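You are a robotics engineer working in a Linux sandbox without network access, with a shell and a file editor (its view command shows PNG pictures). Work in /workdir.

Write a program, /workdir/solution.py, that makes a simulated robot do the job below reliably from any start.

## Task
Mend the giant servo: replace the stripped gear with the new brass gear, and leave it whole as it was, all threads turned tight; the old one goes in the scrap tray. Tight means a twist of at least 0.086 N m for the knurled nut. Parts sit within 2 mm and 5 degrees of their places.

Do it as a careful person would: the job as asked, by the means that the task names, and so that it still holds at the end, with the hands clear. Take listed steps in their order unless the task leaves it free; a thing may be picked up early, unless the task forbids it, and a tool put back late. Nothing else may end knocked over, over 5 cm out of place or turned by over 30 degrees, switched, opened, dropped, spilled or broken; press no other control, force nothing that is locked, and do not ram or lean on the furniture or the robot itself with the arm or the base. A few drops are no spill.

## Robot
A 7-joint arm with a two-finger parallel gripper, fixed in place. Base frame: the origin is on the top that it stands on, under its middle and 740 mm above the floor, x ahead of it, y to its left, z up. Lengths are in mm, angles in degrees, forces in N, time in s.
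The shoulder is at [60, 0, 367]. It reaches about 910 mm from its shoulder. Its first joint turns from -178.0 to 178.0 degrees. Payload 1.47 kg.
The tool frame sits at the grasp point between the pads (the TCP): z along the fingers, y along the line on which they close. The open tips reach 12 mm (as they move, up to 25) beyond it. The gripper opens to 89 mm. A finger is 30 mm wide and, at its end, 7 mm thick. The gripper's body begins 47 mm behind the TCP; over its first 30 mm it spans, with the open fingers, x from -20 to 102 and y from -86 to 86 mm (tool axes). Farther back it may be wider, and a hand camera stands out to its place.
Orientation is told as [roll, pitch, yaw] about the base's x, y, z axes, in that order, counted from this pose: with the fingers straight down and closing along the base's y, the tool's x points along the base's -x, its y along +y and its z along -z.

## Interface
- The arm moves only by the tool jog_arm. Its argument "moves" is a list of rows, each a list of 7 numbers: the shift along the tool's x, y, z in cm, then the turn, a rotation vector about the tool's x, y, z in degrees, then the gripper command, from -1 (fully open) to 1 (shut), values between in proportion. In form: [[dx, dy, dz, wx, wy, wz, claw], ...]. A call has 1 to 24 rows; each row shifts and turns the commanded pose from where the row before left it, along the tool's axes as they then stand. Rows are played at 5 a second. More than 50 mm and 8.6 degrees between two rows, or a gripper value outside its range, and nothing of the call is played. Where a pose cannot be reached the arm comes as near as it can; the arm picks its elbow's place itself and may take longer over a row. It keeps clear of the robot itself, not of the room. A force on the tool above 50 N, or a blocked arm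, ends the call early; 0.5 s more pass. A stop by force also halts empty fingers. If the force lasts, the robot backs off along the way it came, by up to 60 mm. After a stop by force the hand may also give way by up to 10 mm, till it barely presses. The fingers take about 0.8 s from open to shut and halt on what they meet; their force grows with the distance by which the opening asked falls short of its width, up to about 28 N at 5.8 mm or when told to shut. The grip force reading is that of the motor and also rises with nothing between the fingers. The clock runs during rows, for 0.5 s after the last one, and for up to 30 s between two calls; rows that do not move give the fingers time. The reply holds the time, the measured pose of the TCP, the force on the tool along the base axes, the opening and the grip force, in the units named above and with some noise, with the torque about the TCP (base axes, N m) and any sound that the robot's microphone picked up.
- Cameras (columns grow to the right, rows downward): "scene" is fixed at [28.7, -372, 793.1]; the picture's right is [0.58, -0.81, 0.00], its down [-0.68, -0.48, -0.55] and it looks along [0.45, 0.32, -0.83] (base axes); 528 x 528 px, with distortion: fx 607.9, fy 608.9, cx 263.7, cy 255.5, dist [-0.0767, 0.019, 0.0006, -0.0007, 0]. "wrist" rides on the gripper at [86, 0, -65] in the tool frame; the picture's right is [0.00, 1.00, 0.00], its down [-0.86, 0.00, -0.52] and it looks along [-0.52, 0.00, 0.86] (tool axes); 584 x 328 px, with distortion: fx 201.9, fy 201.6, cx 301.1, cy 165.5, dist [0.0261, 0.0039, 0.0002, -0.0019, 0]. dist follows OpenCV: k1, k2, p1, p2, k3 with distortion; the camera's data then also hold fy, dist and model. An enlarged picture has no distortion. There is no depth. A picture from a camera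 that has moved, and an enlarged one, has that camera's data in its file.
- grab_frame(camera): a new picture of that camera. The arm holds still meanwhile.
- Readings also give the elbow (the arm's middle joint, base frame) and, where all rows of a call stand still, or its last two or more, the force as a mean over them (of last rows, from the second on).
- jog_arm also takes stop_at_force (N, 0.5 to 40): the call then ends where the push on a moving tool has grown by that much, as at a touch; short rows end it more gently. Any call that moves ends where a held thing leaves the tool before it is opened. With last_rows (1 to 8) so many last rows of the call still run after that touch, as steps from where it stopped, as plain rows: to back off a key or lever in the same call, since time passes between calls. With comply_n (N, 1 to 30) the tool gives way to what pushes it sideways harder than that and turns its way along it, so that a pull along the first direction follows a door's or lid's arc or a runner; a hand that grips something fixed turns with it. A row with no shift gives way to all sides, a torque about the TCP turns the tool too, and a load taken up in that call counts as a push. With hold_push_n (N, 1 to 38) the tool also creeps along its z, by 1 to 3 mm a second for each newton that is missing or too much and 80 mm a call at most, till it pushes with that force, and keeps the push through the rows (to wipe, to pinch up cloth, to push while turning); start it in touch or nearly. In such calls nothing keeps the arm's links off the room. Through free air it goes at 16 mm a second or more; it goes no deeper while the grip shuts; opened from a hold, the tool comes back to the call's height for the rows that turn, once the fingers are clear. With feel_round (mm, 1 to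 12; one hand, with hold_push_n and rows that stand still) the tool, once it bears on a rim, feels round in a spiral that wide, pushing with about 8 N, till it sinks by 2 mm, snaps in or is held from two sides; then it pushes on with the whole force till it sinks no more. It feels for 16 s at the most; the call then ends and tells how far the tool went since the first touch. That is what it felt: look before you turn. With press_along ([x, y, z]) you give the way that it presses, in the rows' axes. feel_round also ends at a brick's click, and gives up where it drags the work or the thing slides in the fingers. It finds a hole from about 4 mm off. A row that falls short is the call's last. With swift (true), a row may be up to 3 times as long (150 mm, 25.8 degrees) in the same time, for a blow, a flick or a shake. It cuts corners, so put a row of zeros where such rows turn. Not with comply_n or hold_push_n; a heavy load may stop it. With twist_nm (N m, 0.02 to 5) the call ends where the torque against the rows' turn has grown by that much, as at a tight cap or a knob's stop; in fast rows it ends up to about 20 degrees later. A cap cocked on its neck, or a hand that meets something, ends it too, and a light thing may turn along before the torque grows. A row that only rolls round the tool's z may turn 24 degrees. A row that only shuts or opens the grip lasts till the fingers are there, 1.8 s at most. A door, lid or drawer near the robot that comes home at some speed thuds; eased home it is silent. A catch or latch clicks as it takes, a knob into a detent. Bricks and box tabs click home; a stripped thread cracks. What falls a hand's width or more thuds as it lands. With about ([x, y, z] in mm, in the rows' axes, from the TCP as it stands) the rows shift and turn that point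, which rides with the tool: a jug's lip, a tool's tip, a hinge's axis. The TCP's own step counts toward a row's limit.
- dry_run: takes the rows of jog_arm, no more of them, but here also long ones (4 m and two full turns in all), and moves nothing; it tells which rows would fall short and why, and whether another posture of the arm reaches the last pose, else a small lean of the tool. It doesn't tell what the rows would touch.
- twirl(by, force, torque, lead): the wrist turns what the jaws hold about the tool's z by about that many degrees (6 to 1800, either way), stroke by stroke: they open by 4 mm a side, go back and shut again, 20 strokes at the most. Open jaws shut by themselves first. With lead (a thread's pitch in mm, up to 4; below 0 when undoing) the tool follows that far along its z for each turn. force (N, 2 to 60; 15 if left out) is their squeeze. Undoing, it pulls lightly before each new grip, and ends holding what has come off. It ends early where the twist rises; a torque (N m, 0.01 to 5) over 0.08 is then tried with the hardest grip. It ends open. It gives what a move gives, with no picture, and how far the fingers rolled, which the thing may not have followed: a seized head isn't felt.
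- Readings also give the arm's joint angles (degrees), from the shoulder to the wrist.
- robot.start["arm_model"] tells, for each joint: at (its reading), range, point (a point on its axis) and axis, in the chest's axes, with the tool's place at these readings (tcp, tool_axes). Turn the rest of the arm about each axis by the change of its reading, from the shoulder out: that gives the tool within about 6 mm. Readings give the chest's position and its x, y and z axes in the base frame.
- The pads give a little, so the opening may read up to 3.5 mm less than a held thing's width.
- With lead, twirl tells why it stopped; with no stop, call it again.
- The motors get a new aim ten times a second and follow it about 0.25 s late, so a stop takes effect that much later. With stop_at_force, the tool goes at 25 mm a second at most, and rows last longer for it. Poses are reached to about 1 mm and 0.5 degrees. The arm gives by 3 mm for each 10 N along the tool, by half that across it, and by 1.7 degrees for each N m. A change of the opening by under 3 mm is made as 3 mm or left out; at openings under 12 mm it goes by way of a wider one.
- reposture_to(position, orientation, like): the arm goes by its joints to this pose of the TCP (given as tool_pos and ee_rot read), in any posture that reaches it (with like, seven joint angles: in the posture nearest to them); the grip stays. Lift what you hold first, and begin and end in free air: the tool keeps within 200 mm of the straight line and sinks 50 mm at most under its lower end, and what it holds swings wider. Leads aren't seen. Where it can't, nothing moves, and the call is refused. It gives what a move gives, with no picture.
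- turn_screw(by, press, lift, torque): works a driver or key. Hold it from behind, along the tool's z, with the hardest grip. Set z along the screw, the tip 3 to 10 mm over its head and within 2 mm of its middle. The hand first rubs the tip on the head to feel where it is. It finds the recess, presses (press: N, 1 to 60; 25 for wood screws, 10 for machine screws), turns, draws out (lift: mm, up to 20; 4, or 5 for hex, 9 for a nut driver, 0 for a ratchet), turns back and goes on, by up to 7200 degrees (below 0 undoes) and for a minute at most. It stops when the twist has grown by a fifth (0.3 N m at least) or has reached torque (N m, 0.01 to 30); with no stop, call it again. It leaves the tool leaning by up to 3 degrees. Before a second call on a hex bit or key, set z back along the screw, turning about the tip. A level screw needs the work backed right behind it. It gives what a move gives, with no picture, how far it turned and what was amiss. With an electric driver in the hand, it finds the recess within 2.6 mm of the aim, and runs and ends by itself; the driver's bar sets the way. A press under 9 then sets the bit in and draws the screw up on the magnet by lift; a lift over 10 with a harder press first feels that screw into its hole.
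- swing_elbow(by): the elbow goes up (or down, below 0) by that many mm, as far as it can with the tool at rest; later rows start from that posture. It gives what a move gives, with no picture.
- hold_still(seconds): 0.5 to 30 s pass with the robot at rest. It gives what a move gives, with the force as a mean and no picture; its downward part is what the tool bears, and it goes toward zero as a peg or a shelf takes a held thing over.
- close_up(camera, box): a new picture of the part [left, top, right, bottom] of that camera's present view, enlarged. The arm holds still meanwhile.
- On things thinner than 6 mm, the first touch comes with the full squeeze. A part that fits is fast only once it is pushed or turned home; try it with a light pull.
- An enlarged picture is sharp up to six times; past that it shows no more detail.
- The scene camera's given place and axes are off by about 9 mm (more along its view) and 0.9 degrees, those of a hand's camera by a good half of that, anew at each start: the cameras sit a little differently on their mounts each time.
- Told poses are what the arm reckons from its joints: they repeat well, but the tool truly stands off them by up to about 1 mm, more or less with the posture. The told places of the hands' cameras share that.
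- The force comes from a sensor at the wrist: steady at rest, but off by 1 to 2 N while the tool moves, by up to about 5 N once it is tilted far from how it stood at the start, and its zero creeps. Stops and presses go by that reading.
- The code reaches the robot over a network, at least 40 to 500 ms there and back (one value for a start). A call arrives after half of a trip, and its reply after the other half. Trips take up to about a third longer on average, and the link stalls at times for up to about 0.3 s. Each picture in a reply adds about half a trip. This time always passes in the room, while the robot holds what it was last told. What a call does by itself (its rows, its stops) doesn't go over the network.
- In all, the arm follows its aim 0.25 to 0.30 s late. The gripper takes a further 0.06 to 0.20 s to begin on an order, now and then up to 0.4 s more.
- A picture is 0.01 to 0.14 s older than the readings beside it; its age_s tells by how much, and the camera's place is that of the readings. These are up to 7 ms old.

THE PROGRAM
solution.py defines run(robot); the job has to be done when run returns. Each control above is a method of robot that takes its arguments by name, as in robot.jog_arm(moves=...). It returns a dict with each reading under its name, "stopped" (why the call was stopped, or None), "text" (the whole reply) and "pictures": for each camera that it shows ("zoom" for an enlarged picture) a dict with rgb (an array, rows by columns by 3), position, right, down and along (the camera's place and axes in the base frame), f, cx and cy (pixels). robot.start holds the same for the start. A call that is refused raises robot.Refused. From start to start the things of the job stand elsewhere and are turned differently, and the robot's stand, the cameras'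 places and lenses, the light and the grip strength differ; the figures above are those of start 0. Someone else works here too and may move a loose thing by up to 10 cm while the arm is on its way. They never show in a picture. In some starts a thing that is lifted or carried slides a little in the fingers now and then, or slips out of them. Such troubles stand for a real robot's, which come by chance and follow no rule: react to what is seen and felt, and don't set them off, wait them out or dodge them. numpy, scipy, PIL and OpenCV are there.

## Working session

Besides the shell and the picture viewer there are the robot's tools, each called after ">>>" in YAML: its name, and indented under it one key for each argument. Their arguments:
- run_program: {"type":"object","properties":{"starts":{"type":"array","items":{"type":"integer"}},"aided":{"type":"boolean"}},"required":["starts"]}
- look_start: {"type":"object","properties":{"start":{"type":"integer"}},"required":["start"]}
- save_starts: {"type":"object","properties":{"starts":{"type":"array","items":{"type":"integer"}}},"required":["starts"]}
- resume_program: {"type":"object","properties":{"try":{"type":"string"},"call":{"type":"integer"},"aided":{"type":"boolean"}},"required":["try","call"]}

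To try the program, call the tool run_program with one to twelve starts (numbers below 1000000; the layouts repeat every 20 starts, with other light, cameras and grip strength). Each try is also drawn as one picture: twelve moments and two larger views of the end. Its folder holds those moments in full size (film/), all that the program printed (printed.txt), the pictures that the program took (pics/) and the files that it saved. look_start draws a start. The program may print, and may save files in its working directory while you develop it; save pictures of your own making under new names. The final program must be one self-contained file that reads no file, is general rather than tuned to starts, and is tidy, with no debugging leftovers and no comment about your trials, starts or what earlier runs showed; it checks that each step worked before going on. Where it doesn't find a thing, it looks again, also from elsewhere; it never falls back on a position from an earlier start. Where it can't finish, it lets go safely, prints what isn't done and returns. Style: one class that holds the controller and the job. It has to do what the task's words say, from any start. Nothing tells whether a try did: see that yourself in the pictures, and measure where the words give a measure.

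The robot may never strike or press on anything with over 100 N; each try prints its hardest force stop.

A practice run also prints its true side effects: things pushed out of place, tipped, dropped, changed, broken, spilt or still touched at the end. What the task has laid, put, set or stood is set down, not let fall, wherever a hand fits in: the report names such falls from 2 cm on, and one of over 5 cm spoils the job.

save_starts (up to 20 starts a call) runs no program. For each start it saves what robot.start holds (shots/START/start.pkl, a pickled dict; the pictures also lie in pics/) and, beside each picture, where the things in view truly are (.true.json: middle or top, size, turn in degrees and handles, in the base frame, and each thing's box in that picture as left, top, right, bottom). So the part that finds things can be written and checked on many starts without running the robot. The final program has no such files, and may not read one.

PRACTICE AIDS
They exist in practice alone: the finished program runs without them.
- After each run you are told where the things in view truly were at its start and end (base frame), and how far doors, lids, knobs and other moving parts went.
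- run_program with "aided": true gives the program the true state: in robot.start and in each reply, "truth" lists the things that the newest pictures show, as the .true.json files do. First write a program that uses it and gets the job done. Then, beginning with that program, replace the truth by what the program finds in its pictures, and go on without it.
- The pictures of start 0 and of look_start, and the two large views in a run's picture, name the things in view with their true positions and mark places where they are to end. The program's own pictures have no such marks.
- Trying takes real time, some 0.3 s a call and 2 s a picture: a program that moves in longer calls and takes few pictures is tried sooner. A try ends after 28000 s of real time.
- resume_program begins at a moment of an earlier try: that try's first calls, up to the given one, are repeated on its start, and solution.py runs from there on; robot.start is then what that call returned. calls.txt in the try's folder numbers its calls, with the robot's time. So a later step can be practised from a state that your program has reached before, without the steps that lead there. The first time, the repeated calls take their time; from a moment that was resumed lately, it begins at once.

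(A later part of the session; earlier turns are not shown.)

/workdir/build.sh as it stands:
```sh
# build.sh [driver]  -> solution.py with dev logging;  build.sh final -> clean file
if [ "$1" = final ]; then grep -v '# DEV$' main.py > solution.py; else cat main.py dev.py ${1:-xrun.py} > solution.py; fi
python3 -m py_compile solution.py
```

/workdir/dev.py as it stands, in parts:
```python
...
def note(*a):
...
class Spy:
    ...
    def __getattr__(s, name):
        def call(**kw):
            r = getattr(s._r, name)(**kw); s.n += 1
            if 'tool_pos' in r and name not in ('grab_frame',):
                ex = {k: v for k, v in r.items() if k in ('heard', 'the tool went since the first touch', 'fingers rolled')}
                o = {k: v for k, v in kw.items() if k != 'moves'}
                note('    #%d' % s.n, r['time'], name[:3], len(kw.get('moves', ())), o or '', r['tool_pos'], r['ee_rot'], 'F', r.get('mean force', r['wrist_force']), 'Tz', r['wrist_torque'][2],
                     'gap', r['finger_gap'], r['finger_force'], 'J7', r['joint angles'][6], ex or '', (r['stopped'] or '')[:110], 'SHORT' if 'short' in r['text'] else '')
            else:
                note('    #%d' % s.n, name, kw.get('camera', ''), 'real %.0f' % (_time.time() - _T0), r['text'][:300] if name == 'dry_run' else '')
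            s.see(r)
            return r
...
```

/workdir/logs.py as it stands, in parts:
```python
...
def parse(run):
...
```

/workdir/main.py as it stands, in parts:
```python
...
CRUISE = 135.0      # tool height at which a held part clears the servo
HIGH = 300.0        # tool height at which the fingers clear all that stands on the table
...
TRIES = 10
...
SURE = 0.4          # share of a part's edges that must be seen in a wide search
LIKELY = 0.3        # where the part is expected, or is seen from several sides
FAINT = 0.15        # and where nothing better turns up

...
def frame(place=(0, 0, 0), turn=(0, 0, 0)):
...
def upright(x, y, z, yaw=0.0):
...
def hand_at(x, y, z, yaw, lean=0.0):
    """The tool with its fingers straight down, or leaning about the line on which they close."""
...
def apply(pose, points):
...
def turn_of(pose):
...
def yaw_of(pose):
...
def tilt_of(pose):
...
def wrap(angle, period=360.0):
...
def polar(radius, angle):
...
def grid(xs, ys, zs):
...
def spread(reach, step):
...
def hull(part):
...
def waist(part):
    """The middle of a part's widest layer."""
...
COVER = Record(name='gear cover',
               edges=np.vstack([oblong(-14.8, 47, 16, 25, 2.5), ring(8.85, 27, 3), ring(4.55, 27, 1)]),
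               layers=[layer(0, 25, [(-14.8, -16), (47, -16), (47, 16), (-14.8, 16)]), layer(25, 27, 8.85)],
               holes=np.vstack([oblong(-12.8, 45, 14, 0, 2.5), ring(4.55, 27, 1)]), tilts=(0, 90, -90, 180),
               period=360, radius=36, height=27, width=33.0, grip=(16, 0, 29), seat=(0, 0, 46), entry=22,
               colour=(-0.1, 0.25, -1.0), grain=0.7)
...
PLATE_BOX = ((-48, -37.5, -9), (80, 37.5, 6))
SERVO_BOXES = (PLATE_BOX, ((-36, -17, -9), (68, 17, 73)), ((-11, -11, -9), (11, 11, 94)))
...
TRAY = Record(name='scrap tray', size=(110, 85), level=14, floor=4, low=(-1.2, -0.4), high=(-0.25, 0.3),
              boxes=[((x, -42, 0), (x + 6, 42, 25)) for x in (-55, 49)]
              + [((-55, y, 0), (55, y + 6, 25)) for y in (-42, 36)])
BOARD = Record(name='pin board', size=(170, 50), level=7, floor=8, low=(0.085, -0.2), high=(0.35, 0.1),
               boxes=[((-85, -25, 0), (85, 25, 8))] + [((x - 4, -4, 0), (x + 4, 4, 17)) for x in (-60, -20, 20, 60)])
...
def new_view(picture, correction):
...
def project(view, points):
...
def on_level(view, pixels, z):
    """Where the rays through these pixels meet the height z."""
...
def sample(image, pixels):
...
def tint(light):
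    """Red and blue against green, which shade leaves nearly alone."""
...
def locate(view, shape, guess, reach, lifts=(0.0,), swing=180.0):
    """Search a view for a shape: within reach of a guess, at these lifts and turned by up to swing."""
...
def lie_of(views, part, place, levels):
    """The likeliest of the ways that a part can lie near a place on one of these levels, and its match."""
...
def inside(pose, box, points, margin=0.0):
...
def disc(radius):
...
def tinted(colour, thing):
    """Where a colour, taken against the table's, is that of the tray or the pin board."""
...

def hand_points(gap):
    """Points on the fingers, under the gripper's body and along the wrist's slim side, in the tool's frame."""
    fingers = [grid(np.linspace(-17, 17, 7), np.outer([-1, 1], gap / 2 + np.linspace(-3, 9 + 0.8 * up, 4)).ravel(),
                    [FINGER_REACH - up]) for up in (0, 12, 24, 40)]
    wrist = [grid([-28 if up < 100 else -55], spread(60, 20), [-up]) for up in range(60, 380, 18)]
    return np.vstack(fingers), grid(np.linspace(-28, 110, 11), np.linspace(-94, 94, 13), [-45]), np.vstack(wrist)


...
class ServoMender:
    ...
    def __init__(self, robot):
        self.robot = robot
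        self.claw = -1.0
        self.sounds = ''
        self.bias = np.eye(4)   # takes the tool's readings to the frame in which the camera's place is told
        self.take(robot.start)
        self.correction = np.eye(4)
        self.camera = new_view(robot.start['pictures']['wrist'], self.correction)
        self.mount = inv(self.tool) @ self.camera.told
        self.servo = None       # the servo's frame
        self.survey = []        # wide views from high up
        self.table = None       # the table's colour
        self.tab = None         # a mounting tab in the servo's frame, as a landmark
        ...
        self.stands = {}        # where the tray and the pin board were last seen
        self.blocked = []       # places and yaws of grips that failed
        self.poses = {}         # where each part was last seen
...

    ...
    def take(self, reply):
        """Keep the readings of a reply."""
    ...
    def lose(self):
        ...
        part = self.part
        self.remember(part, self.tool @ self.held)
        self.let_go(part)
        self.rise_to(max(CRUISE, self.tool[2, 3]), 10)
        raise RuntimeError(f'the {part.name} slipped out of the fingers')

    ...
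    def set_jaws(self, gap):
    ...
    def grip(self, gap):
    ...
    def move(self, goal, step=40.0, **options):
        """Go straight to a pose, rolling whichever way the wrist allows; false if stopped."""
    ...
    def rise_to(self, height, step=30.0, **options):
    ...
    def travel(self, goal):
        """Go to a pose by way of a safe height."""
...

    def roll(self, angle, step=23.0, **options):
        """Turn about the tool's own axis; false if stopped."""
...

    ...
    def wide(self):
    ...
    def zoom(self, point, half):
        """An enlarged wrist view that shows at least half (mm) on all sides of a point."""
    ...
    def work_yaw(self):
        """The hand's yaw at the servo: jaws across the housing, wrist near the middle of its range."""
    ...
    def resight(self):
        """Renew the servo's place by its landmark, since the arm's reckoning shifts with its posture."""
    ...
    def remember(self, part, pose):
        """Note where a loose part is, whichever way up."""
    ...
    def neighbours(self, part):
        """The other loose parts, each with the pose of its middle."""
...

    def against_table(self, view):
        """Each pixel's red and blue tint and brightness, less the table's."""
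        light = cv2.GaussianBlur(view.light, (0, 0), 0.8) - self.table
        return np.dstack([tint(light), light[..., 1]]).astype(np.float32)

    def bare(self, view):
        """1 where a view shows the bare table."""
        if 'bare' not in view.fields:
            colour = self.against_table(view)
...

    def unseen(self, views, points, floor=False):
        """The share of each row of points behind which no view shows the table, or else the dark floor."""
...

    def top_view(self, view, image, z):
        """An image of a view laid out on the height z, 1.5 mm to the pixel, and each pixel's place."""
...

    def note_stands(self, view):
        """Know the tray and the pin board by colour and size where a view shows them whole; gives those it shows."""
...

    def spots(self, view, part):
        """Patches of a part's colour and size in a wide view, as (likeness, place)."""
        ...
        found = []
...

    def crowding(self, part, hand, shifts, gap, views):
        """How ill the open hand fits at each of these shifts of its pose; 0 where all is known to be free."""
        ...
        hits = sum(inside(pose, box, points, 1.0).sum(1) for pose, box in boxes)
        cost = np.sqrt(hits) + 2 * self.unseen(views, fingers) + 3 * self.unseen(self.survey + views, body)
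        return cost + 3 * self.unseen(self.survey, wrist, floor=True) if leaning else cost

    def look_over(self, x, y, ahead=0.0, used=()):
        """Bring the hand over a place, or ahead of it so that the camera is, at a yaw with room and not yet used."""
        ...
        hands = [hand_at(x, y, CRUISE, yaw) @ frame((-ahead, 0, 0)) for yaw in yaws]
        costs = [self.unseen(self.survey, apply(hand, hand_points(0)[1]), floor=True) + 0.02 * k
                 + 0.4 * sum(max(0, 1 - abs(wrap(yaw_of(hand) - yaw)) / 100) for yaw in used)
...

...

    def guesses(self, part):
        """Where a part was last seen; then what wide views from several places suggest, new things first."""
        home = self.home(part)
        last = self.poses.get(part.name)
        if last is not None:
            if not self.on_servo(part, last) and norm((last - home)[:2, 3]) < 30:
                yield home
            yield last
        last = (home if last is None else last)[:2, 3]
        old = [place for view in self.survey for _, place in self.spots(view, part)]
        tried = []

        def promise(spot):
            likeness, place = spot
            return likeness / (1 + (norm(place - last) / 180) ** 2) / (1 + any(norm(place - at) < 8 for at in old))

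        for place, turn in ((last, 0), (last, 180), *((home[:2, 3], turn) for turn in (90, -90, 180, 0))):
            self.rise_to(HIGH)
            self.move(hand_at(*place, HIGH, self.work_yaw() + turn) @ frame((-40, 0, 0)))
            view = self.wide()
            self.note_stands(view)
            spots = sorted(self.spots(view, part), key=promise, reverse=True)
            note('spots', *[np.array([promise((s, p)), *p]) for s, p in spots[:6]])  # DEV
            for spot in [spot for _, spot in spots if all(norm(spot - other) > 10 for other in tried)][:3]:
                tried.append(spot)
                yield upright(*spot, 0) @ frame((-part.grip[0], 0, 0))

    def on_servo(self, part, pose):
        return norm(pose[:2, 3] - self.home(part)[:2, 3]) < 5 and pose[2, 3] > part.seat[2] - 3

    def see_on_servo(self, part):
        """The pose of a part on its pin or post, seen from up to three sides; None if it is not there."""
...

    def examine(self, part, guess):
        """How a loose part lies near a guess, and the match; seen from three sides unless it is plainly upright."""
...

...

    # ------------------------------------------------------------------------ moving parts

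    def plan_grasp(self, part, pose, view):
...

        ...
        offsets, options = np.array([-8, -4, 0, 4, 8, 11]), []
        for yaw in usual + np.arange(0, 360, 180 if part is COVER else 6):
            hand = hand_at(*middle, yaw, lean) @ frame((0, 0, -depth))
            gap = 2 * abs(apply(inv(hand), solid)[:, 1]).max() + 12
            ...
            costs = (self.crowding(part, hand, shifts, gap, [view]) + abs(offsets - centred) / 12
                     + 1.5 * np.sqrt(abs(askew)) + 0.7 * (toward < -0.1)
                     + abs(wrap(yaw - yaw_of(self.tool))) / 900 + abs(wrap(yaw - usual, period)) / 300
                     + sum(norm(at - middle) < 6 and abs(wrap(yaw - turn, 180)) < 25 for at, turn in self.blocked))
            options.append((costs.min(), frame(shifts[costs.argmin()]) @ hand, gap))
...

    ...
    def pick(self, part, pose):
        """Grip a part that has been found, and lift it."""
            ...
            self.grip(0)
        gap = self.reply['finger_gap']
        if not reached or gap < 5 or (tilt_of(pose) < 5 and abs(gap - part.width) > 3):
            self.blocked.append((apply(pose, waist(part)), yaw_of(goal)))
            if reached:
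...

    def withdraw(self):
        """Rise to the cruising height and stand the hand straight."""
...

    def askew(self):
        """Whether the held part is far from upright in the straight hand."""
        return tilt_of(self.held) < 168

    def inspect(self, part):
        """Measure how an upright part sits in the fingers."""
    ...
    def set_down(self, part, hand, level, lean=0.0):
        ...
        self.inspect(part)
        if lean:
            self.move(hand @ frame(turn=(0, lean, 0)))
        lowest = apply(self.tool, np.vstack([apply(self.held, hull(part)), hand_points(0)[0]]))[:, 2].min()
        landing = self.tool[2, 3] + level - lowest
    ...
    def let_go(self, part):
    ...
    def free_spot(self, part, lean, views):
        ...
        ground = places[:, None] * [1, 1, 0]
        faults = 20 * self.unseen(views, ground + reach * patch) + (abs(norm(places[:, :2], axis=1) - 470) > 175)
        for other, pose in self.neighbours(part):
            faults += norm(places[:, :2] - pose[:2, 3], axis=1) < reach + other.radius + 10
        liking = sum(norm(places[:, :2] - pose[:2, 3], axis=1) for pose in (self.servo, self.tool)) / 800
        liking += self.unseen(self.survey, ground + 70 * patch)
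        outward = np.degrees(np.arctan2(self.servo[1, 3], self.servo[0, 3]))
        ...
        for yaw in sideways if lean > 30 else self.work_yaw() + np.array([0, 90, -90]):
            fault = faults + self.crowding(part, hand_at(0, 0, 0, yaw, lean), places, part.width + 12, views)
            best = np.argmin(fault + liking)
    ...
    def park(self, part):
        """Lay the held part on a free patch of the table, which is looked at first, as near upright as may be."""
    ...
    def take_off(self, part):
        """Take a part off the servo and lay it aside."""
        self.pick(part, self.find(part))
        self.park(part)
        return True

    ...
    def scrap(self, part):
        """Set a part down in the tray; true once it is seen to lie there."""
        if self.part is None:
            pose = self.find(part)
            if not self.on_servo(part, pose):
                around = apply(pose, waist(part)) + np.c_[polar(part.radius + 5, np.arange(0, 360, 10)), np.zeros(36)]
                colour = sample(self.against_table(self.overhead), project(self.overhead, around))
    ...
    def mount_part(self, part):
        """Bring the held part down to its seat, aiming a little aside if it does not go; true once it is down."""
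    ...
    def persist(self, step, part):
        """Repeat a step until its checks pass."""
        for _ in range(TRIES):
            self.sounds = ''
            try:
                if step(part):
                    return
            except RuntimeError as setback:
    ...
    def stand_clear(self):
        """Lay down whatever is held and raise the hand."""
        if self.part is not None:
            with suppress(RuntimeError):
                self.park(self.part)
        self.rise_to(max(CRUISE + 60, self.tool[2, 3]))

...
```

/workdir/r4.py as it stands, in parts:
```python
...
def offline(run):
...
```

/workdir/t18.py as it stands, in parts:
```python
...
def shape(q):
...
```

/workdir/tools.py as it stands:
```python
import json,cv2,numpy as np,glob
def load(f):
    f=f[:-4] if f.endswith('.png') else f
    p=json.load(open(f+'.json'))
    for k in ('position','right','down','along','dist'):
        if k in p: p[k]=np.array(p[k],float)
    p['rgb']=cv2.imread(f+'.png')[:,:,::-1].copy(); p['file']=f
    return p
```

```bash
cd /workdir; ls runs/027_start43/pics | grep 'wrist.png' | tr '\n' ' '; python3 mont.py my/a.png 2 700 runs/027_start43/pics/425_wrist.png runs/027_start43/pics/434_wrist.png runs/027_start43/pics/454_wrist.png runs/027_start43/pics/471_wrist.png
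```

```text
000_wrist.png 006_wrist.png 009_wrist.png 011_wrist.png 115_wrist.png 124_wrist.png 135_wrist.png 169_wrist.png 172_wrist.png 181_wrist.png 207_wrist.png 215_wrist.png 226_wrist.png 238_wrist.png 247_wrist.png 259_wrist.png 273_wrist.png 281_wrist.png 292_wrist.png 305_wrist.png 314_wrist.png 331_wrist.png 355_wrist.png 358_wrist.png 379_wrist.png 388_wrist.png 397_wrist.png 414_wrist.png 425_wrist.png 441_wrist.png 450_wrist.png 481_wrist.png 491_wrist.png 512_wrist.png 530_wrist.png 553_wrist.png 563_wrist.png 599_wrist.png 613_wrist.png 623_wrist.png 633_wrist.png 646_wrist.png 668_wrist.png 676_wrist.png 687_wrist.png [ WARN:0@0.013] global loadsave.cpp:275 findDecoder imread_('runs/027_start43/pics/434_wrist.png'): can't open/read file: check file path/integrity
[ WARN:0@0.013] global loadsave.cpp:275 findDecoder imread_('runs/027_start43/pics/454_wrist.png'): can't open/read file: check file path/integrity
[ WARN:0@0.013] global loadsave.cpp:275 findDecoder imread_('runs/027_start43/pics/471_wrist.png'): can't open/read file: check file path/integrity
Traceback (most recent call last):
  File "/workdir/mont.py", line 13, in <module>
    mont(sys.argv[4:],sys.argv[1],int(sys.argv[2]),int(sys.argv[3]) or None)
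    ~~~~^^^^^^^^^^^^^^^^^^^^^^^^^^^^^^^^^^^^^^^^^^^^^^^^^^^^^^^^^^^^^^^^^^^^
  File "/workdir/mont.py", line 4, in mont
    if w: ims=[cv2.resize(i,(w,int(i.shape[0]*w/i.shape[1])),interpolation=cv2.INTER_AREA if w<i.shape[1] else cv2.INTER_CUBIC) for i in ims]
                                   ^^^^^^^
AttributeError: 'NoneType' object has no attribute 'shape'
```

View /workdir/my/a.png

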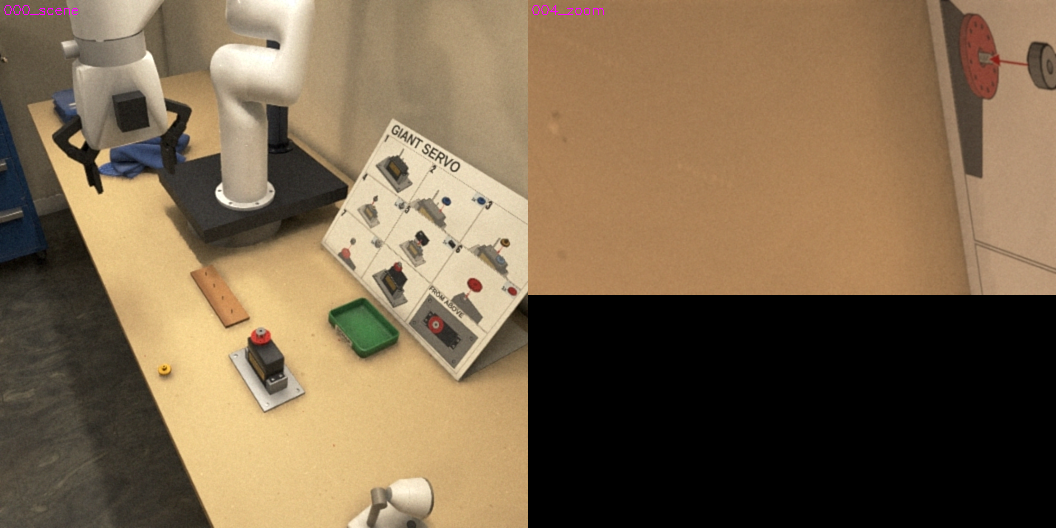

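```bash
cd /workdir; cat logs.py | head -40; python3 mont.py my/a.png 2 700 runs/027_start43/pics/{441,450,481,512}_wrist.png
```

```text
# parse a run's log: every close_up with its file, the note after it, tool pose, truth and final calibration
import re,glob,numpy as np,builtins
builtins.note=lambda *a:None
import main
from tools import load
def parse(run):
    files={'close_up':sorted(glob.glob(f'runs/{run}/pics/*zoom.png')),'grab_frame':[f for f in sorted(glob.glob(f'runs/{run}/pics/*wrist.png'))]}
    out=[];truth={};n=0;fix=None;tool=None;cur=None;servo=None
    for l in open(f'runs/{run}/log.txt'):
        m=re.match(r'\s+T (.*?) \[(.*?)\] (\S+) (\S+)',l)
        if m: truth[m[1]]=([float(v) for v in m[2].split(',')],float(m[3]),float(m[4])); continue
        m=re.match(r'\s+#(\d+) close_up',l)
        if m:
            cur=dict(file=files['close_up'][n] if n<len(files['close_up']) else None,call=int(m[1]),notes=[],tool=tool,truth=dict(truth),run=run); n+=1; out.append(cur); continue
        m=re.match(r'\s+#(\d+) \S+ jog \d+ (\{.*?\})? ?\[(.*?)\] \[(.*?)\]',l)
        if m: tool=[float(v) for v in (m[3]+','+m[4]).split(',')]
        if l.startswith('    #'): cur=None; continue
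        if l.startswith('calib'): fix=[float(v) for v in re.search(r'\[(.*?)\]',l)[1].split(',')]
        if l.startswith('servo '): servo=[float(v) for v in re.findall(r'-?\d+\.\d+',l)[:4]]
        if cur is not None: cur['notes'].append(l.strip()); cur['truth']=dict(truth)
    for o in out: o['fix']=fix; o['servo']=servo
    return out
def view(o):
    return main.new_view(load(o['file']),main.frame(o['fix'][:3],o['fix'][3:6]))
```

View /workdir/my/a.png

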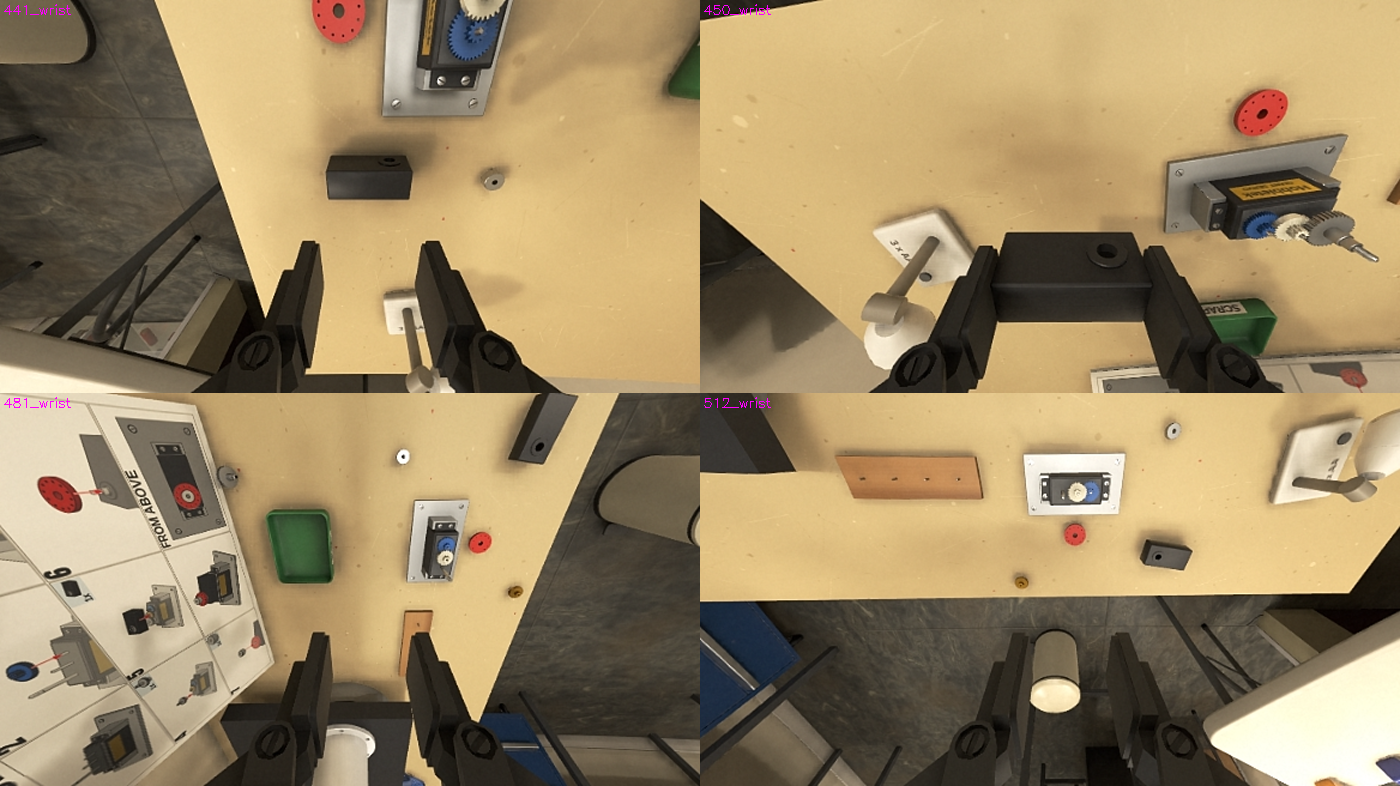

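```bash
cd /workdir; cat > ik.py <<'EOF'
import pickle,numpy as np,builtins
builtins.note=lambda *a:None
from main import *
d=pickle.load(open('shots/13/start.pkl','rb')); M=d['arm_model']
P=np.array(M['point'])+[0,0,367]; A=np.array(M['axis']); at=np.array(M['at']); R=np.array(M['range'])
T0=np.eye(4); T0[:3,:3]=np.array(M['tool_axes']).T; T0[:3,3]=np.array(M['tcp'])+[0,0,367]
def fk(q):
    T=np.eye(4); pts=[]
    for p,a,x in zip(P,A,q-at):
        pts.append(apply(T,p)); T=T@frame(p,a*x)@frame(-p)
    return T@T0,np.array(pts)
def ik(goal,q0):
    def e(q):
        T,p=fk(q); c=inv(goal)@T
        return np.r_[c[:3,3],turn_of(c)*5,(700-p[3,2])*0.002]
    r=least_squares(e,np.clip(q0,R[:,0]+1,R[:,1]-1),bounds=(R[:,0],R[:,1])); return r.x,norm(r.fun[:6])
if __name__=='__main__':
  for r in (350,450,550,620):
    for dd in (20,40,60,80,100,120,140,160,180):
        q=np.array([0,30,0,90,0,60,180-dd-1.]); ok=True
        for lean,z in ((0,135),(17,135),(34,135),(51,135),(68,135),(68,80),(68,25)):
            q,err=ik(hand_at(r,0,z,dd,lean),q)
        T,p=fk(q); print(r,dd,'err %.0f'%err,q.round(),'elbow',p[3].round(),'wrist',p[5].round())
EOF
python3 ik.py
```

```text
350 20 err 0 [ 10.  59.  -1.  98. -10.  90. 175.] elbow [334.  47. 473.] wrist [536.  75. 188.]
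350 40 err 0 [ 18.  56.  -1. 105. -20.  85. 172.] elbow [320.  85. 486.] wrist [497. 137. 187.]
350 60 err 0 [ 27.  53.  -1. 114. -32.  79. 171.] elbow [298. 118. 502.] wrist [440. 180. 187.]
350 80 err 0 [ 34.  49.  -2. 124. -45.  72. 174.] elbow [274. 141. 518.] wrist [377. 199. 187.]
350 100 err 0 [ 54.  48. -14. 135. -54.  58. 175.] elbow [218. 196. 527.] wrist [309. 196. 188.]
350 120 err 0 [ 90.  58. -37. 147. -54.  33. 175.] elbow [ 92. 270. 488.] wrist [244. 170. 188.]
350 140 err 0 [ -27.   73.   42.  158. -136.  125.  175.] elbow [ 336. -102.  415.] wrist [192. 124. 188.]
350 160 err 0 [ 162.  -62. -155.  165. -157.  116.  175.] elbow [334. -65. 464.] wrist [159.  62. 188.]
350 180 err 0 [-74. 107.  15. 153. -52. -95. -78.] elbow [ 148. -250.  232.] wrist [115.  74. 102.]
450 20 err 0 [  8.  75.  -1.  64. -11. 108. 171.] elbow [353.  43. 394.] wrist [635.  80. 187.]
450 40 err 0 [ 16.  69.  -1.  76. -22.  99. 165.] elbow [341.  80. 423.] wrist [592. 144. 185.]
450 60 err 0 [ 23.  62.  -2.  91. -34.  89. 163.] elbow [323. 109. 456.] wrist [531. 186. 185.]
450 80 err 0 [ 28.  56.  -2. 106. -48.  79. 165.] elbow [302. 126. 487.] wrist [465. 202. 185.]
450 100 err 0 [ 31.  51.  -1. 120. -66.  71. 170.] elbow [284. 133. 511.] wrist [402. 195. 187.]
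450 120 err 0 [ 63.  53. -29. 132. -73.  45. 175.] elbow [203. 222. 505.] wrist [344. 170. 188.]
450 140 err 0 [ -11.   53.   32.  145. -127.   96.  175.] elbow [323. -22. 506.] wrist [292. 124. 188.]
450 160 err 0 [ -10.   49.   21.  154. -153.   93.  175.] elbow [312. -27. 523.] wrist [259.  62. 188.]
450 180 err 0 [-54.  96.  29. 143. -30. -95. -60.] elbow [ 251. -215.  289.] wrist [207.  66.  82.]
550 20 err 42 [ 11.  94. -17.  23.  -0. 124. 161.] elbow [346.  41. 294.] wrist [683.  89. 208.]
550 40 err 16 [ 21.  98. -32.  23.  -0. 120. 146.] elbow [336.  75. 283.] wrist [661. 162. 184.]
550 60 err 0 [ 21.  79.  -3.  56. -36. 102. 151.] elbow [339. 103. 369.] wrist [620. 195. 179.]
550 80 err 0 [ 24.  67.  -2.  82. -50.  86. 153.] elbow [326. 117. 434.] wrist [552. 206. 180.]
550 100 err 0 [ 25.  58.  -1. 101. -68.  74. 159.] elbow [311. 118. 476.] wrist [488. 194. 183.]
550 120 err 0 [ 24.  52.   0. 116. -91.  67. 167.] elbow [301. 106. 505.] wrist [435. 166. 186.]
550 140 err 0 [  17.   48.    3.  128. -119.   68.  175.] elbow [301.  77. 524.] wrist [392. 124. 188.]
550 160 err 0 [   1.   46.   10.  137. -151.   74.  175.] elbow [308.  12. 531.] wrist [359.  62. 188.]
550 180 err 0 [ -0.  75.   0. 128.  -0. -91.  -0.] elbow [357.  -0. 392.] wrist [293.  -0.  47.]
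620 20 err 95 [ 11.  92. -19.  23.  -0. 119. 160.] elbow [349.  40. 306.] wrist [689.  88. 234.]
620 40 err 66 [ 20.  96. -34.  23.  -0. 115. 143.] elbow [339.  72. 294.] wrist [669. 157. 207.]
620 60 err 25 [ 27. 100. -45.  23.  -0. 108. 131.] elbow [329.  93. 279.] wrist [646. 203. 176.]
620 80 err 0 [ 23.  80.  -3.  57. -50.  92. 143.] elbow [336. 112. 369.] wrist [610. 211. 173.]
620 100 err 0 [ 23.  66.  -1.  85. -68.  76. 150.] elbow [327. 111. 439.] wrist [547. 194. 178.]
620 120 err 0 [ 20.  58.   0. 103. -91.  66. 159.] elbow [319.  96. 479.] wrist [495. 161. 183.]
620 140 err 0 [  15.   52.    1.  115. -119.   63.  168.] elbow [315.  70. 504.] wrist [456. 117. 186.]
620 160 err 0 [   8.   49.    2.  124. -149.   63.  175.] elbow [314.  37. 518.] wrist [429.  62. 188.]
620 180 err 0 [ -0.  74.   0. 118.  -0. -80.  -0.] elbow [356.  -0. 398.] wrist [363.  -0.  47.]
```

```bash
cd /workdir; cat r4.py r5.py; cat tools.py
```

```text
from r1 import *
def offline(run):
    L=parse(run); o=L[0]; corr=frame(o['fix'][:3],o['fix'][3:6])
    m=ServoMender.__new__(ServoMender); m.servo=upright(*o['servo'][:2],0,o['servo'][3]); m.poses={}
    W=sorted(glob.glob(f'runs/{run}/pics/*wrist.png'))[1:]
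    m.survey=[new_view(load(f),corr) for f in W[:3]]
    m.table=np.array(eval(re.search(r'table (\[.*?\])',open(f'runs/{run}/log.txt').read())[1]),np.float32)
    return m,W,corr
def drops(run):
    m,W,corr=offline(run); n=-1; truth={}
    for l in open(f'runs/{run}/log.txt'):
        if re.match(r'\s+#\d+ grab_frame wrist',l): n+=1
        t=re.match(r'\s+T (.*?) \[(.*?)\] (\S+) (\S+)',l)
        if t: truth[t[1].replace('round servo ','')]=np.array(eval(t[2]))
        d=re.match(r'dropped (.*) ([\d.]+) (\[.*?\]) (\S+)',l)
        if d:
            c=np.array(eval(d[3]))
            m.poses={k:upright(*v[:2],0)@frame((-P[k].grip[0],0,0)) for k,v in truth.items() if k in P and k!=d[1] and -5<v[2]<30}
            if c[2]>0: yield m,new_view(load(W[n]),corr),P[d[1]],c,float(d[4]),W[n]
if __name__=='__main__':
    R={}
    for d in sorted(glob.glob('runs/026_start*')):
        for m,v,part,c,tilt,f in drops(d[5:]):
            sp=m.spots(v,part); last=v.pose[:2,3]
            sp.sort(key=lambda spot: -spot[0] / (1 + (norm(spot[1] - last) / 180) ** 2))
            r=[k for k,(s,p) in enumerate(sp) if norm(p-c[:2])<(9 if part is not COVER else 25)]
            R.setdefault(part.name,[]).append('%d:%s'%(tilt,'%d(%.1f)'%(r[0],sp[r[0]][0]) if r else '-'+f[14:-10].replace('pics/','')))
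    for k,v in R.items(): print(k,*v)
from ov import *
import pickle,time
S=pickle.load(open('my/samples.pkl','rb'))
def V(s): return new_view(load(s['file']),frame(s['fix'][:3],s['fix'][3:6]))
P={p.name:p for p in PARTS}
rng=np.random.default_rng(0)
for nv in (1,2):
  t=time.time()
  for name,part in P.items():
    line=[]
    for i in range(0,len(S),2):
        s=S[i]
        if s['name']!=name or s['tilt'] in (96,160): continue
        pose,sc=lie_of([V(s),V(S[i+1])][:nv],part,s['c'][:2]+rng.uniform(-6,6,2),(0,6) if nv>1 else (2,))
        err=norm(apply(pose,(part.grip[0],0,part.height/2))-s['c'])
        line.append('%.0f%s%s'%(100*sc,'!%.0f'%err if err>3.5 else '','' if abs(tilt_of(pose)-s['tilt'])<8 else 'BAD%d>%d'%(s['tilt'],tilt_of(pose))))
    print(nv,name[:5],*line)
  print((time.time()-t)/57)
T={};F={}
for run in ('022_start9','022_start18','025_start23','025_start32','025_start20','025_start4','025_start37','025_start15','022_start2'):
    for o in parse(run):
        if o['notes'] and o['notes'][0].startswith('find '):
            n=o['notes'][0]; name=n[5:n.index(' [')]; part=P[name]; v=view(o); old=float(n.split()[-1])
            if old<0.4 and len(F.get((run,name),[]))>11: continue
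            c=on_level(v,np.array(v.light.shape[1::-1])/2,part.height/2)
            pose,sc=lie_of([v],part,c[:2],(2,))
            tr=np.array(o['truth'][{'horn':'round servo horn'}.get(name,name)][0])
            hit=norm(tr[:2]-c[:2])<16 and tr[2]<30
            (T if hit else F).setdefault(name if hit else (run,name),[]).append('%.0f/%d'%(100*sc,tilt_of(pose))+('(%.2f)'%old if hit and (old<0.6 or tilt_of(pose)>1) else ''))
for k,v in T.items(): print('true',k,*v)
for k,v in F.items(): print('false',k,*v)
import json,cv2,numpy as np,glob
def load(f):
    f=f[:-4] if f.endswith('.png') else f
    p=json.load(open(f+'.json'))
    for k in ('position','right','down','along','dist'):
        if k in p: p[k]=np.array(p[k],float)
    p['rgb']=cv2.imread(f+'.png')[:,:,::-1].copy(); p['file']=f
    return p
```

```bash
cd /workdir; cat > edlib.py <<'EOF'
s=open('main.py').read()
def rep(a,b):
    global s
    assert s.count(a)==1,(s.count(a),a)
    s=s.replace(a,b)
def between(a,b,new):
    global s
    assert s.count(a)==1,(s.count(a),a)
    i=s.index(a); j=s.index(b,i)
    s=s[:i]+new+s[j:]
def save(): open('main.py','w').write(s)
EOF
cat > edit2.py <<'EOF'
from edlib import *
between("    def against_table(self, view):","    def bare(",'''    def against_table(self, view):
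        """Each pixel's red and blue tint and brightness, less the table's."""
        if 'colour' not in view.fields:
            light = cv2.GaussianBlur(view.light, (0, 0), 0.8) - self.table
            view.fields['colour'] = np.dstack([tint(light), light[..., 1]]).astype(np.float32)
        return view.fields['colour']

''')
between("    def unseen(self, views, points, floor=False):","    def top_view(",'''    def low(self, view):
        """1 where a view shows what the gripper's body clears: table, tray, pin board, servo plate or dark floor."""
        if 'low' not in view.fields:
            colour = self.against_table(view)
            rows, columns = np.indices(colour.shape[:2])
            ground = on_level(view, np.dstack([columns, rows]), 0)
            beyond_robot = (rows < 0.58 * len(rows)) & (norm(ground[..., :2], axis=2) > 300)
            view.fields['low'] = np.maximum(self.bare(view), tinted(colour, TRAY) | tinted(colour, BOARD)
                                            | inside(self.servo, PLATE_BOX, ground, 15) | beyond_robot & (colour[..., 2] < -1))
        return view.fields['low']

    def unseen(self, views, points, mask):
        """The share of each row of points that none of the views shows against this mask of theirs."""
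        return 1 - np.max([sample(mask(view), project(view, points)) for view in views], 0).mean(-1)

''')
between("    def spots(self, view, part):","    def crowding(",'''    def spots(self, view, part, before=()):
        """Patches of a part's colour and size in a wide view, as (promise, place); new ones count double."""
        colour, places = self.top_view(view, self.against_table(view), 0.7 * part.height)
        like = likeness(colour, part)
        was_free = np.max([self.top_view(old, self.low(old), 0)[0] for old in before] or [np.ones_like(like)], 0)
        like = np.maximum(*(cv2.morphologyEx(image, cv2.MORPH_TOPHAT, disc(part.width * 0.75))
                            for image in (like * was_free, like / 2)))
        like = cv2.GaussianBlur(cv2.morphologyEx(like, cv2.MORPH_OPEN, disc(part.width / 7)), (0, 0), part.width / 8)
        peaks = (like == cv2.dilate(like, disc(12))) & (like > 0.15)
        around = np.c_[polar(part.radius + 25, np.arange(0, 360, 15)), np.zeros(24)]
        found = []
        for place, strength in zip(places[peaks], like[peaks]):
            if self.unseen(self.survey + [view], place + [0, 0, 100] + around, self.low) < 0.7:
                room = 1.4 - self.unseen([view], place + around, self.bare)
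                found.append((strength * room * self.vacancy(part, place), place[:2]))
        return [spot for spot in found if spot[0] > 0]

    def vacancy(self, part, place):
        """How well a part could lie at a place: not within the servo, and hardly where another part was seen."""
        if inside(self.servo, SERVO_BOXES[1], place):
            return 0.0
        return 0.4 if any(norm(place[:2] - pose[:2, 3]) < other.width / 2 + 3 for other, pose in self.neighbours(part)) else 1.0

''')
rep('''        cost = np.sqrt(hits) + 2 * self.unseen(views, fingers) + 3 * self.unseen(self.survey + views, body)
        return cost + 3 * self.unseen(self.survey, wrist, floor=True) if leaning else cost
''','''        cost = np.sqrt(hits) + 2 * self.unseen(views, fingers, self.bare) + 5 * self.unseen(self.survey + views, body, self.low)
        return cost + 5 * self.unseen(self.survey, wrist, self.low) if leaning else cost
''')
rep("apply(hand, hand_points(0)[1]), floor=True)","apply(hand, hand_points(0)[1]), self.low)")
rep("20 * self.unseen(views, ground + reach * patch)","20 * self.unseen(views, ground + reach * patch, self.bare)")
rep("self.unseen(self.survey, ground + 70 * patch)","self.unseen(self.survey, ground + 70 * patch, self.bare)")
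rep("wrist = [grid([-28 if up < 100 else -55], spread(60, 20), [-up]) for up in range(60, 380, 18)]",
    "wrist = [grid([-28 if up < 100 else -55], spread(60 if up < 190 else 100, 20), [-up]) for up in range(60, 320, 18)]")
rep('''def hand_points(gap):''','''def likeness(colour, part):
    """About 1 where a colour, taken against the table's, is that of a part."""
    like = np.minimum(colour @ part.colour / norm(part.colour) ** 2, 1.2) * ~tinted(colour, TRAY)
    return like.astype(np.float32)


def hand_points(gap):''')
between("    def guesses(self, part):","    def on_servo(",'''    def guesses(self, part):
        """Where a part was last seen; then what wide views from several places suggest; then the servo's plate."""
        home = self.home(part)
        last = self.poses.get(part.name)
        if last is not None:
            if not self.on_servo(part, last) and norm((last - home)[:2, 3]) < 30:
                yield home
            yield last
        last = (home if last is None else last)[:2, 3]
        to_origin, tried = frame((-part.grip[0], 0, 0)), []
        for place, turn in ((last, 0), (last, 180), *((home[:2, 3], turn) for turn in (90, -90, 180, 0))):
            self.rise_to(HIGH)
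            self.move(hand_at(*place, HIGH, self.work_yaw() + turn) @ frame((-40, 0, 0)))
            view = self.wide()
            self.note_stands(view)
            spots = self.spots(view, part, self.survey)
            spots.sort(key=lambda spot: -spot[0] / (1 + (norm(spot[1] - last) / 180) ** 2))
            note('spots', *[np.array([s, *p]) for s, p in spots[:6]])  # DEV
            for spot in [spot for _, spot in spots if all(norm(spot - other) > 10 for other in tried)][:2]:
                tried.append(spot)
                yield upright(*spot, 0) @ to_origin
        for place in apply(self.servo, np.vstack([grid(spread(54, 27) + 16, [-28, 28], [0]), grid([-44, 76], [0], [0])])):
            yield upright(*place) @ to_origin

''')
between("    def examine(self, part, guess):","    # ------------------------------------------------------------------------ moving parts",'''    def credit(self, part, pose, views):
        """From 0 to 1: whether a part could lie in this pose, and whether the views show its colour there."""
        middle = waist(part)
        core = apply(pose, middle + np.c_[polar(0.3 * part.width, np.arange(0, 360, 20)), np.zeros(18)])
        colour = np.mean([likeness(sample(self.against_table(view), project(view, core)), part) for view in views])
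        note('colour', colour)  # DEV
        return np.clip(colour / 0.3, 0, 1) * self.vacancy(part, apply(pose, middle))

    def examine(self, part, guess):
        """How a loose part lies near a guess, and the match; seen from three sides unless it is plainly upright."""
        middle, levels = apply(guess, waist(part)), (0, TRAY.floor, BOARD.floor)
        self.look_over(*middle[:2])
        self.overhead = self.zoom(middle, part.radius + 14)
        views, yaws = [self.overhead], [yaw_of(self.tool)]
        standing, score = locate(self.overhead, part, guess, 36 if part is COVER else 13, (0, 7))
        pose, fit = lie_of(views, part, middle[:2], levels)
        note('examine', part.name, standing, score, 'lie', pose, fit)  # DEV
        score *= self.credit(part, standing, views)
        if score > SURE + 0.15 and tilt_of(pose) < 5:
            return standing, score
        if score < SURE and fit * self.credit(part, pose, views) < FAINT - 0.05:
            return pose, 0
        middle = apply(standing if score > SURE else pose, waist(part))
        while len(views) < 3:
            self.look_over(*middle[:2], used=yaws)
            views.append(self.zoom(middle, part.radius + 14))
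            yaws.append(yaw_of(self.tool))
        pose, score = lie_of(views, part, middle[:2], levels)
        note('examine3', part.name, pose, apply(pose, waist(part)), score, np.array(yaws))  # DEV
        if tilt_of(pose) < 5:
            pose, score, self.overhead = max(((*locate(view, part, pose, 3), view) for view in views),
                                             key=lambda entry: entry[1])
            score -= SURE - LIKELY
        return pose, score * self.credit(part, pose, views)

    def find(self, part):
        """The pose of a part, with the hand left over it."""
        self.set_jaws(part.width + 12)
        best, lead = None, FAINT
        for guess in self.guesses(part):
            if self.on_servo(part, guess):
                x, y, z = apply(guess, (part.grip[0], 0, part.height + 35))
                self.travel(hand_at(x, y, max(CRUISE - 12, z), self.work_yaw()))
                self.resight()
                pose = self.see_on_servo(part)
                if pose is not None:
                    self.poses[part.name] = self.home(part)
                    return pose
                continue
            pose, score = self.examine(part, guess)
            score /= 1 + sum(norm(apply(pose, waist(part)) - at) < 6 for at, _ in self.blocked) / 8
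            if score > lead:
                best, lead, overhead = pose, score, self.overhead
            if score > LIKELY:
                break
        else:
            if best is None:
                raise RuntimeError(f'the {part.name} was not found')
            self.look_over(*apply(best, waist(part))[:2])
            self.overhead = overhead
        self.remember(part, best)
        return best

''')
rep("FAINT = 0.15 ","FAINT = 0.18 ")
rep('''        for yaw in usual + np.arange(0, 360, 180 if part is COVER else 6):
            hand =''','''        for turn in range(0, 360, 90 if part is COVER else 6):
            yaw = usual + turn
            hand =''')
rep('''                     + 1.5 * np.sqrt(abs(askew)) + 0.7 * (toward < -0.1)
                     + abs(wrap(yaw - yaw_of(self.tool))) / 900 + abs(wrap(yaw - usual, period)) / 300
''','''                     + 2 * np.sqrt(abs(askew)) + 1.3 * (toward < -0.1) + 1.5 * (part is COVER and turn % 180 > 0)
                     + abs(wrap(yaw - yaw_of(self.tool))) / 900 + abs(wrap(turn, period)) / 300
''')
rep('''        gap = self.reply['finger_gap']
        if not reached or gap < 5 or (tilt_of(pose) < 5 and abs(gap - part.width) > 3):
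''','''        gap, span = self.reply['finger_gap'], np.ptp(apply(inv(goal) @ pose, hull(part))[:, 1])
        if not reached or gap < 5 or (tilt_of(pose) < 5 and abs(gap - span) > 3):
''')
between("    def withdraw(self):","    def inspect(",'''    def askew(self):
        """Whether the held part is far from upright in the straight hand, or is the cover held by its ends."""
        return tilt_of(self.held) < 168 or (self.part is COVER and abs(self.held[1, 1]) < 0.7)

''')
rep('''    def roll(self, angle,''','''    def raise_elbow(self):
        self.take(self.robot.swing_elbow(by=200))

    def lean_to(self, lean):
        """Lean the hand where it is, in stages, keeping the elbow up and so clear of the things round it."""
        place, yaw = self.tool[:3, 3], yaw_of(self.tool)
        now = np.degrees(np.arcsin(self.tool[2, 0]))
        for stage in np.linspace(now, lean, int((abs(lean - now) + 20) / 24) + 1)[1:]:
            self.move(hand_at(*place, yaw, stage))
            self.raise_elbow()

    def withdraw(self):
        """Rise to the cruising height and stand the hand straight."""
        self.rise_to(max(CRUISE, self.tool[2, 3]))
        self.lean_to(0)

    def roll(self, angle,''')
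rep('''        if lean:
            self.move(hand @ frame(turn=(0, lean, 0)))
''','''        self.lean_to(lean)
''')
rep('''        self.remember(part, self.tool @ self.held)
        self.let_go(part)
        self.withdraw()
''','''        if self.tool[2, 3] > landing + 10:
            self.blocked.append((hand[:3, 3], yaw_of(hand)))
            self.withdraw()
            raise RuntimeError(f'something was in the way of the {part.name}')
        self.remember(part, self.tool @ self.held)
        self.let_go(part)
        self.withdraw()
''')
rep('''        liking = sum(''','''        faults += sum(norm(places[:, :2] - at[:2], axis=1) < 30 for at, _ in self.blocked)
        liking = sum(''')
rep("hand_at(0, 0, 0, yaw, lean), places, part.width + 12, views)","hand_at(0, 0, 0, yaw, lean), places, self.reply['finger_gap'] + 12, views)")
rep('''        self.pick(part, self.find(part))
        self.park(part)
''','''        if self.part is None:
            self.pick(part, self.find(part))
        self.park(part)
''')
rep('''        self.pick(part, self.find(part))
        if not self.mount_part(part):''','''        if self.part is None:
            self.pick(part, self.find(part))
        if not self.mount_part(part):''')
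rep('''        if self.part is not None:
            with suppress(RuntimeError):
                self.park(self.part)
''','''        for _ in range(TRIES):
            if self.part is not None:
                with suppress(RuntimeError):
                    self.park(self.part)
''')
rep("self.blocked = []       # places and yaws of grips that failed","self.blocked = []       # places and yaws at which the hand did not get down")
save()
EOF
python3 edit2.py; sed -i "s/'J7', r\['joint angles'\]\[6\],/'J7', r['joint angles'][6], 'E', r['elbow'][2],/" dev.py; bash build.sh; cat > r6.py <<'EOF'
from r4 import *
import pickle
S=pickle.load(open('my/samples.pkl','rb'))
def V(s): return new_view(load(s['file']),frame(s['fix'][:3],s['fix'][3:6]))
def col(m,part,pose,views):
    core = apply(pose, waist(part) + np.c_[polar(0.3 * part.width, np.arange(0, 360, 20)), np.zeros(18)])
    return np.mean([likeness(sample(m.against_table(view), project(view, core)), part) for view in views])
R={};M={}
for i in range(0,len(S),2):
    s=S[i]; part=P[s['name']]; run=s['file'].split('/')[1]
    if run not in M: M[run]=offline(run)[0]
    vs=[V(s),V(S[i+1])]
    pose,sc=lie_of(vs,part,s['c'][:2],(0,6))
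    R.setdefault(part.name,[]).append('%d:%.1f/%.1f'%(s['tilt'],*[col(M[run],part,pose,[v]) for v in vs]))
for k,v in R.items(): print(k,*v)
R={}
for d in sorted(glob.glob('runs/02[025]_start*')):
    run=d[5:]
    try: m=offline(run)[0]; L=parse(run)
    except Exception as e: continue
    for o in L:
        if o['notes'] and o['notes'][0].startswith('find '):
            n=o['notes'][0]; name=n[5:n.index(' [')]; part=P[name]
            x=[float(t) for t in re.findall(r'-?\d+\.\d+',n)]
            if x[-1]>0.45: R.setdefault(name,[]).append(col(m,part,upright(*x[:4]),[view(o)]))
for k,v in R.items(): print(k,len(v),np.sort(v)[:8].round(2),np.median(v).round(2))
EOF
python3 r6.py
```

```text
Traceback (most recent call last):
  File "/workdir/r6.py", line 13, in <module>
    pose,sc=lie_of(vs,part,s['c'][:2],(0,6))
            ~~~~~~^^^^^^^^^^^^^^^^^^^^^^^^^^
  File "/workdir/main.py", line 351, in lie_of
    base, _ = search(soft, tilt, upright(*place, 0), grid(wide, wide, levels), np.arange(0, 360 * unit, 15), 0.6)
              ~~~~~~^^^^^^^^^^^^^^^^^^^^^^^^^^^^^^^^^^^^^^^^^^^^^^^^^^^^^^^^^^^^^^^^^^^^^^^^^^^^^^^^^^^^^^^^^^^^^
  File "/workdir/main.py", line 342, in search
    edges = visible_edges(part, apply(inv(pose), view.pose[:3, 3]), sharp)
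  File "/workdir/main.py", line 159, in visible_edges
    hidden = [((probes[..., :2] @ one.normals.T < one.bounds - 0.2).all(-1)
                                  ^^^^^^^^^^^
AttributeError: 'types.SimpleNamespace' object has no attribute 'normals'
```

```bash
cd /workdir; head -5 ov.py; sed -i 's/^from r1 import \*/from ov import *\nP={p.name:p for p in PARTS}/' r4.py; python3 r6.py
```

```text
from logs import *
from main import *
def draw(v,edges,pose,k=2,img=None,col=(0,255,255),crop=None):
    if img is None:
        img=np.clip(np.exp(v.light)-12,0,255).astype(np.uint8)[:,:,::-1]
knurled nut 180:0.5/0.7 180:0.6/0.7 180:0.5/0.6 90:0.6/0.7 90:0.8/1.0 90:0.5/0.5 180:0.6/0.7 180:0.6/0.6 90:0.4/0.7 90:0.5/0.5
horn 180:1.0/0.8 180:1.0/1.1 180:1.0/0.9 90:0.9/1.0 180:0.9/0.9 180:0.9/0.8 180:1.0/0.8 180:0.9/0.9 180:0.9/0.8 180:1.0/0.9 180:1.0/0.9 180:1.0/0.9
gear cover 90:0.8/1.0 96:0.9/1.0 177:1.0/1.2 177:1.2/1.1 90:1.2/1.1 177:1.1/1.2 96:1.2/1.2 177:1.2/1.2 177:1.2/1.2 160:1.2/1.2
output gear 90:0.6/0.6 58:0.6/0.7 58:0.5/0.5 119:0.6/0.8 59:0.5/0.5 119:0.7/0.6 58:0.5/0.7 90:0.5/0.9 119:0.6/0.5
stripped gear 32:0.8/0.7 32:0.8/0.7 133:0.4/0.6 133:0.7/0.7 33:0.6/0.7 133:0.7/0.7 134:0.6/0.5 133:0.5/0.6 33:0.6/0.5 133:0.8/0.7 90:0.5/0.5
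brass gear 32:1.2/1.2 133:1.2/1.2 133:1.2/1.2 33:1.2/1.2 133:1.1/1.1 33:1.2/1.2 133:1.2/1.2 133:1.2/1.2
stripped gear 34 [0.64 0.65 0.65 0.66 0.66 0.67 0.67 0.67] 0.71
brass gear 36 [0.87 1.14 1.17 1.18 1.18 1.18 1.19 1.19] 1.2
output gear 29 [0.7  0.71 0.72 0.73 0.75 0.77 0.79 0.79] 0.88
gear cover 27 [0.89 0.95 0.95 1.01 1.02 1.03 1.05 1.05] 1.14
horn 25 [0.86 0.89 0.9  0.93 0.93 0.94 0.94 0.96] 0.99
knurled nut 25 [0.57 0.57 0.6  0.6  0.66 0.67 0.67 0.67] 0.88
```

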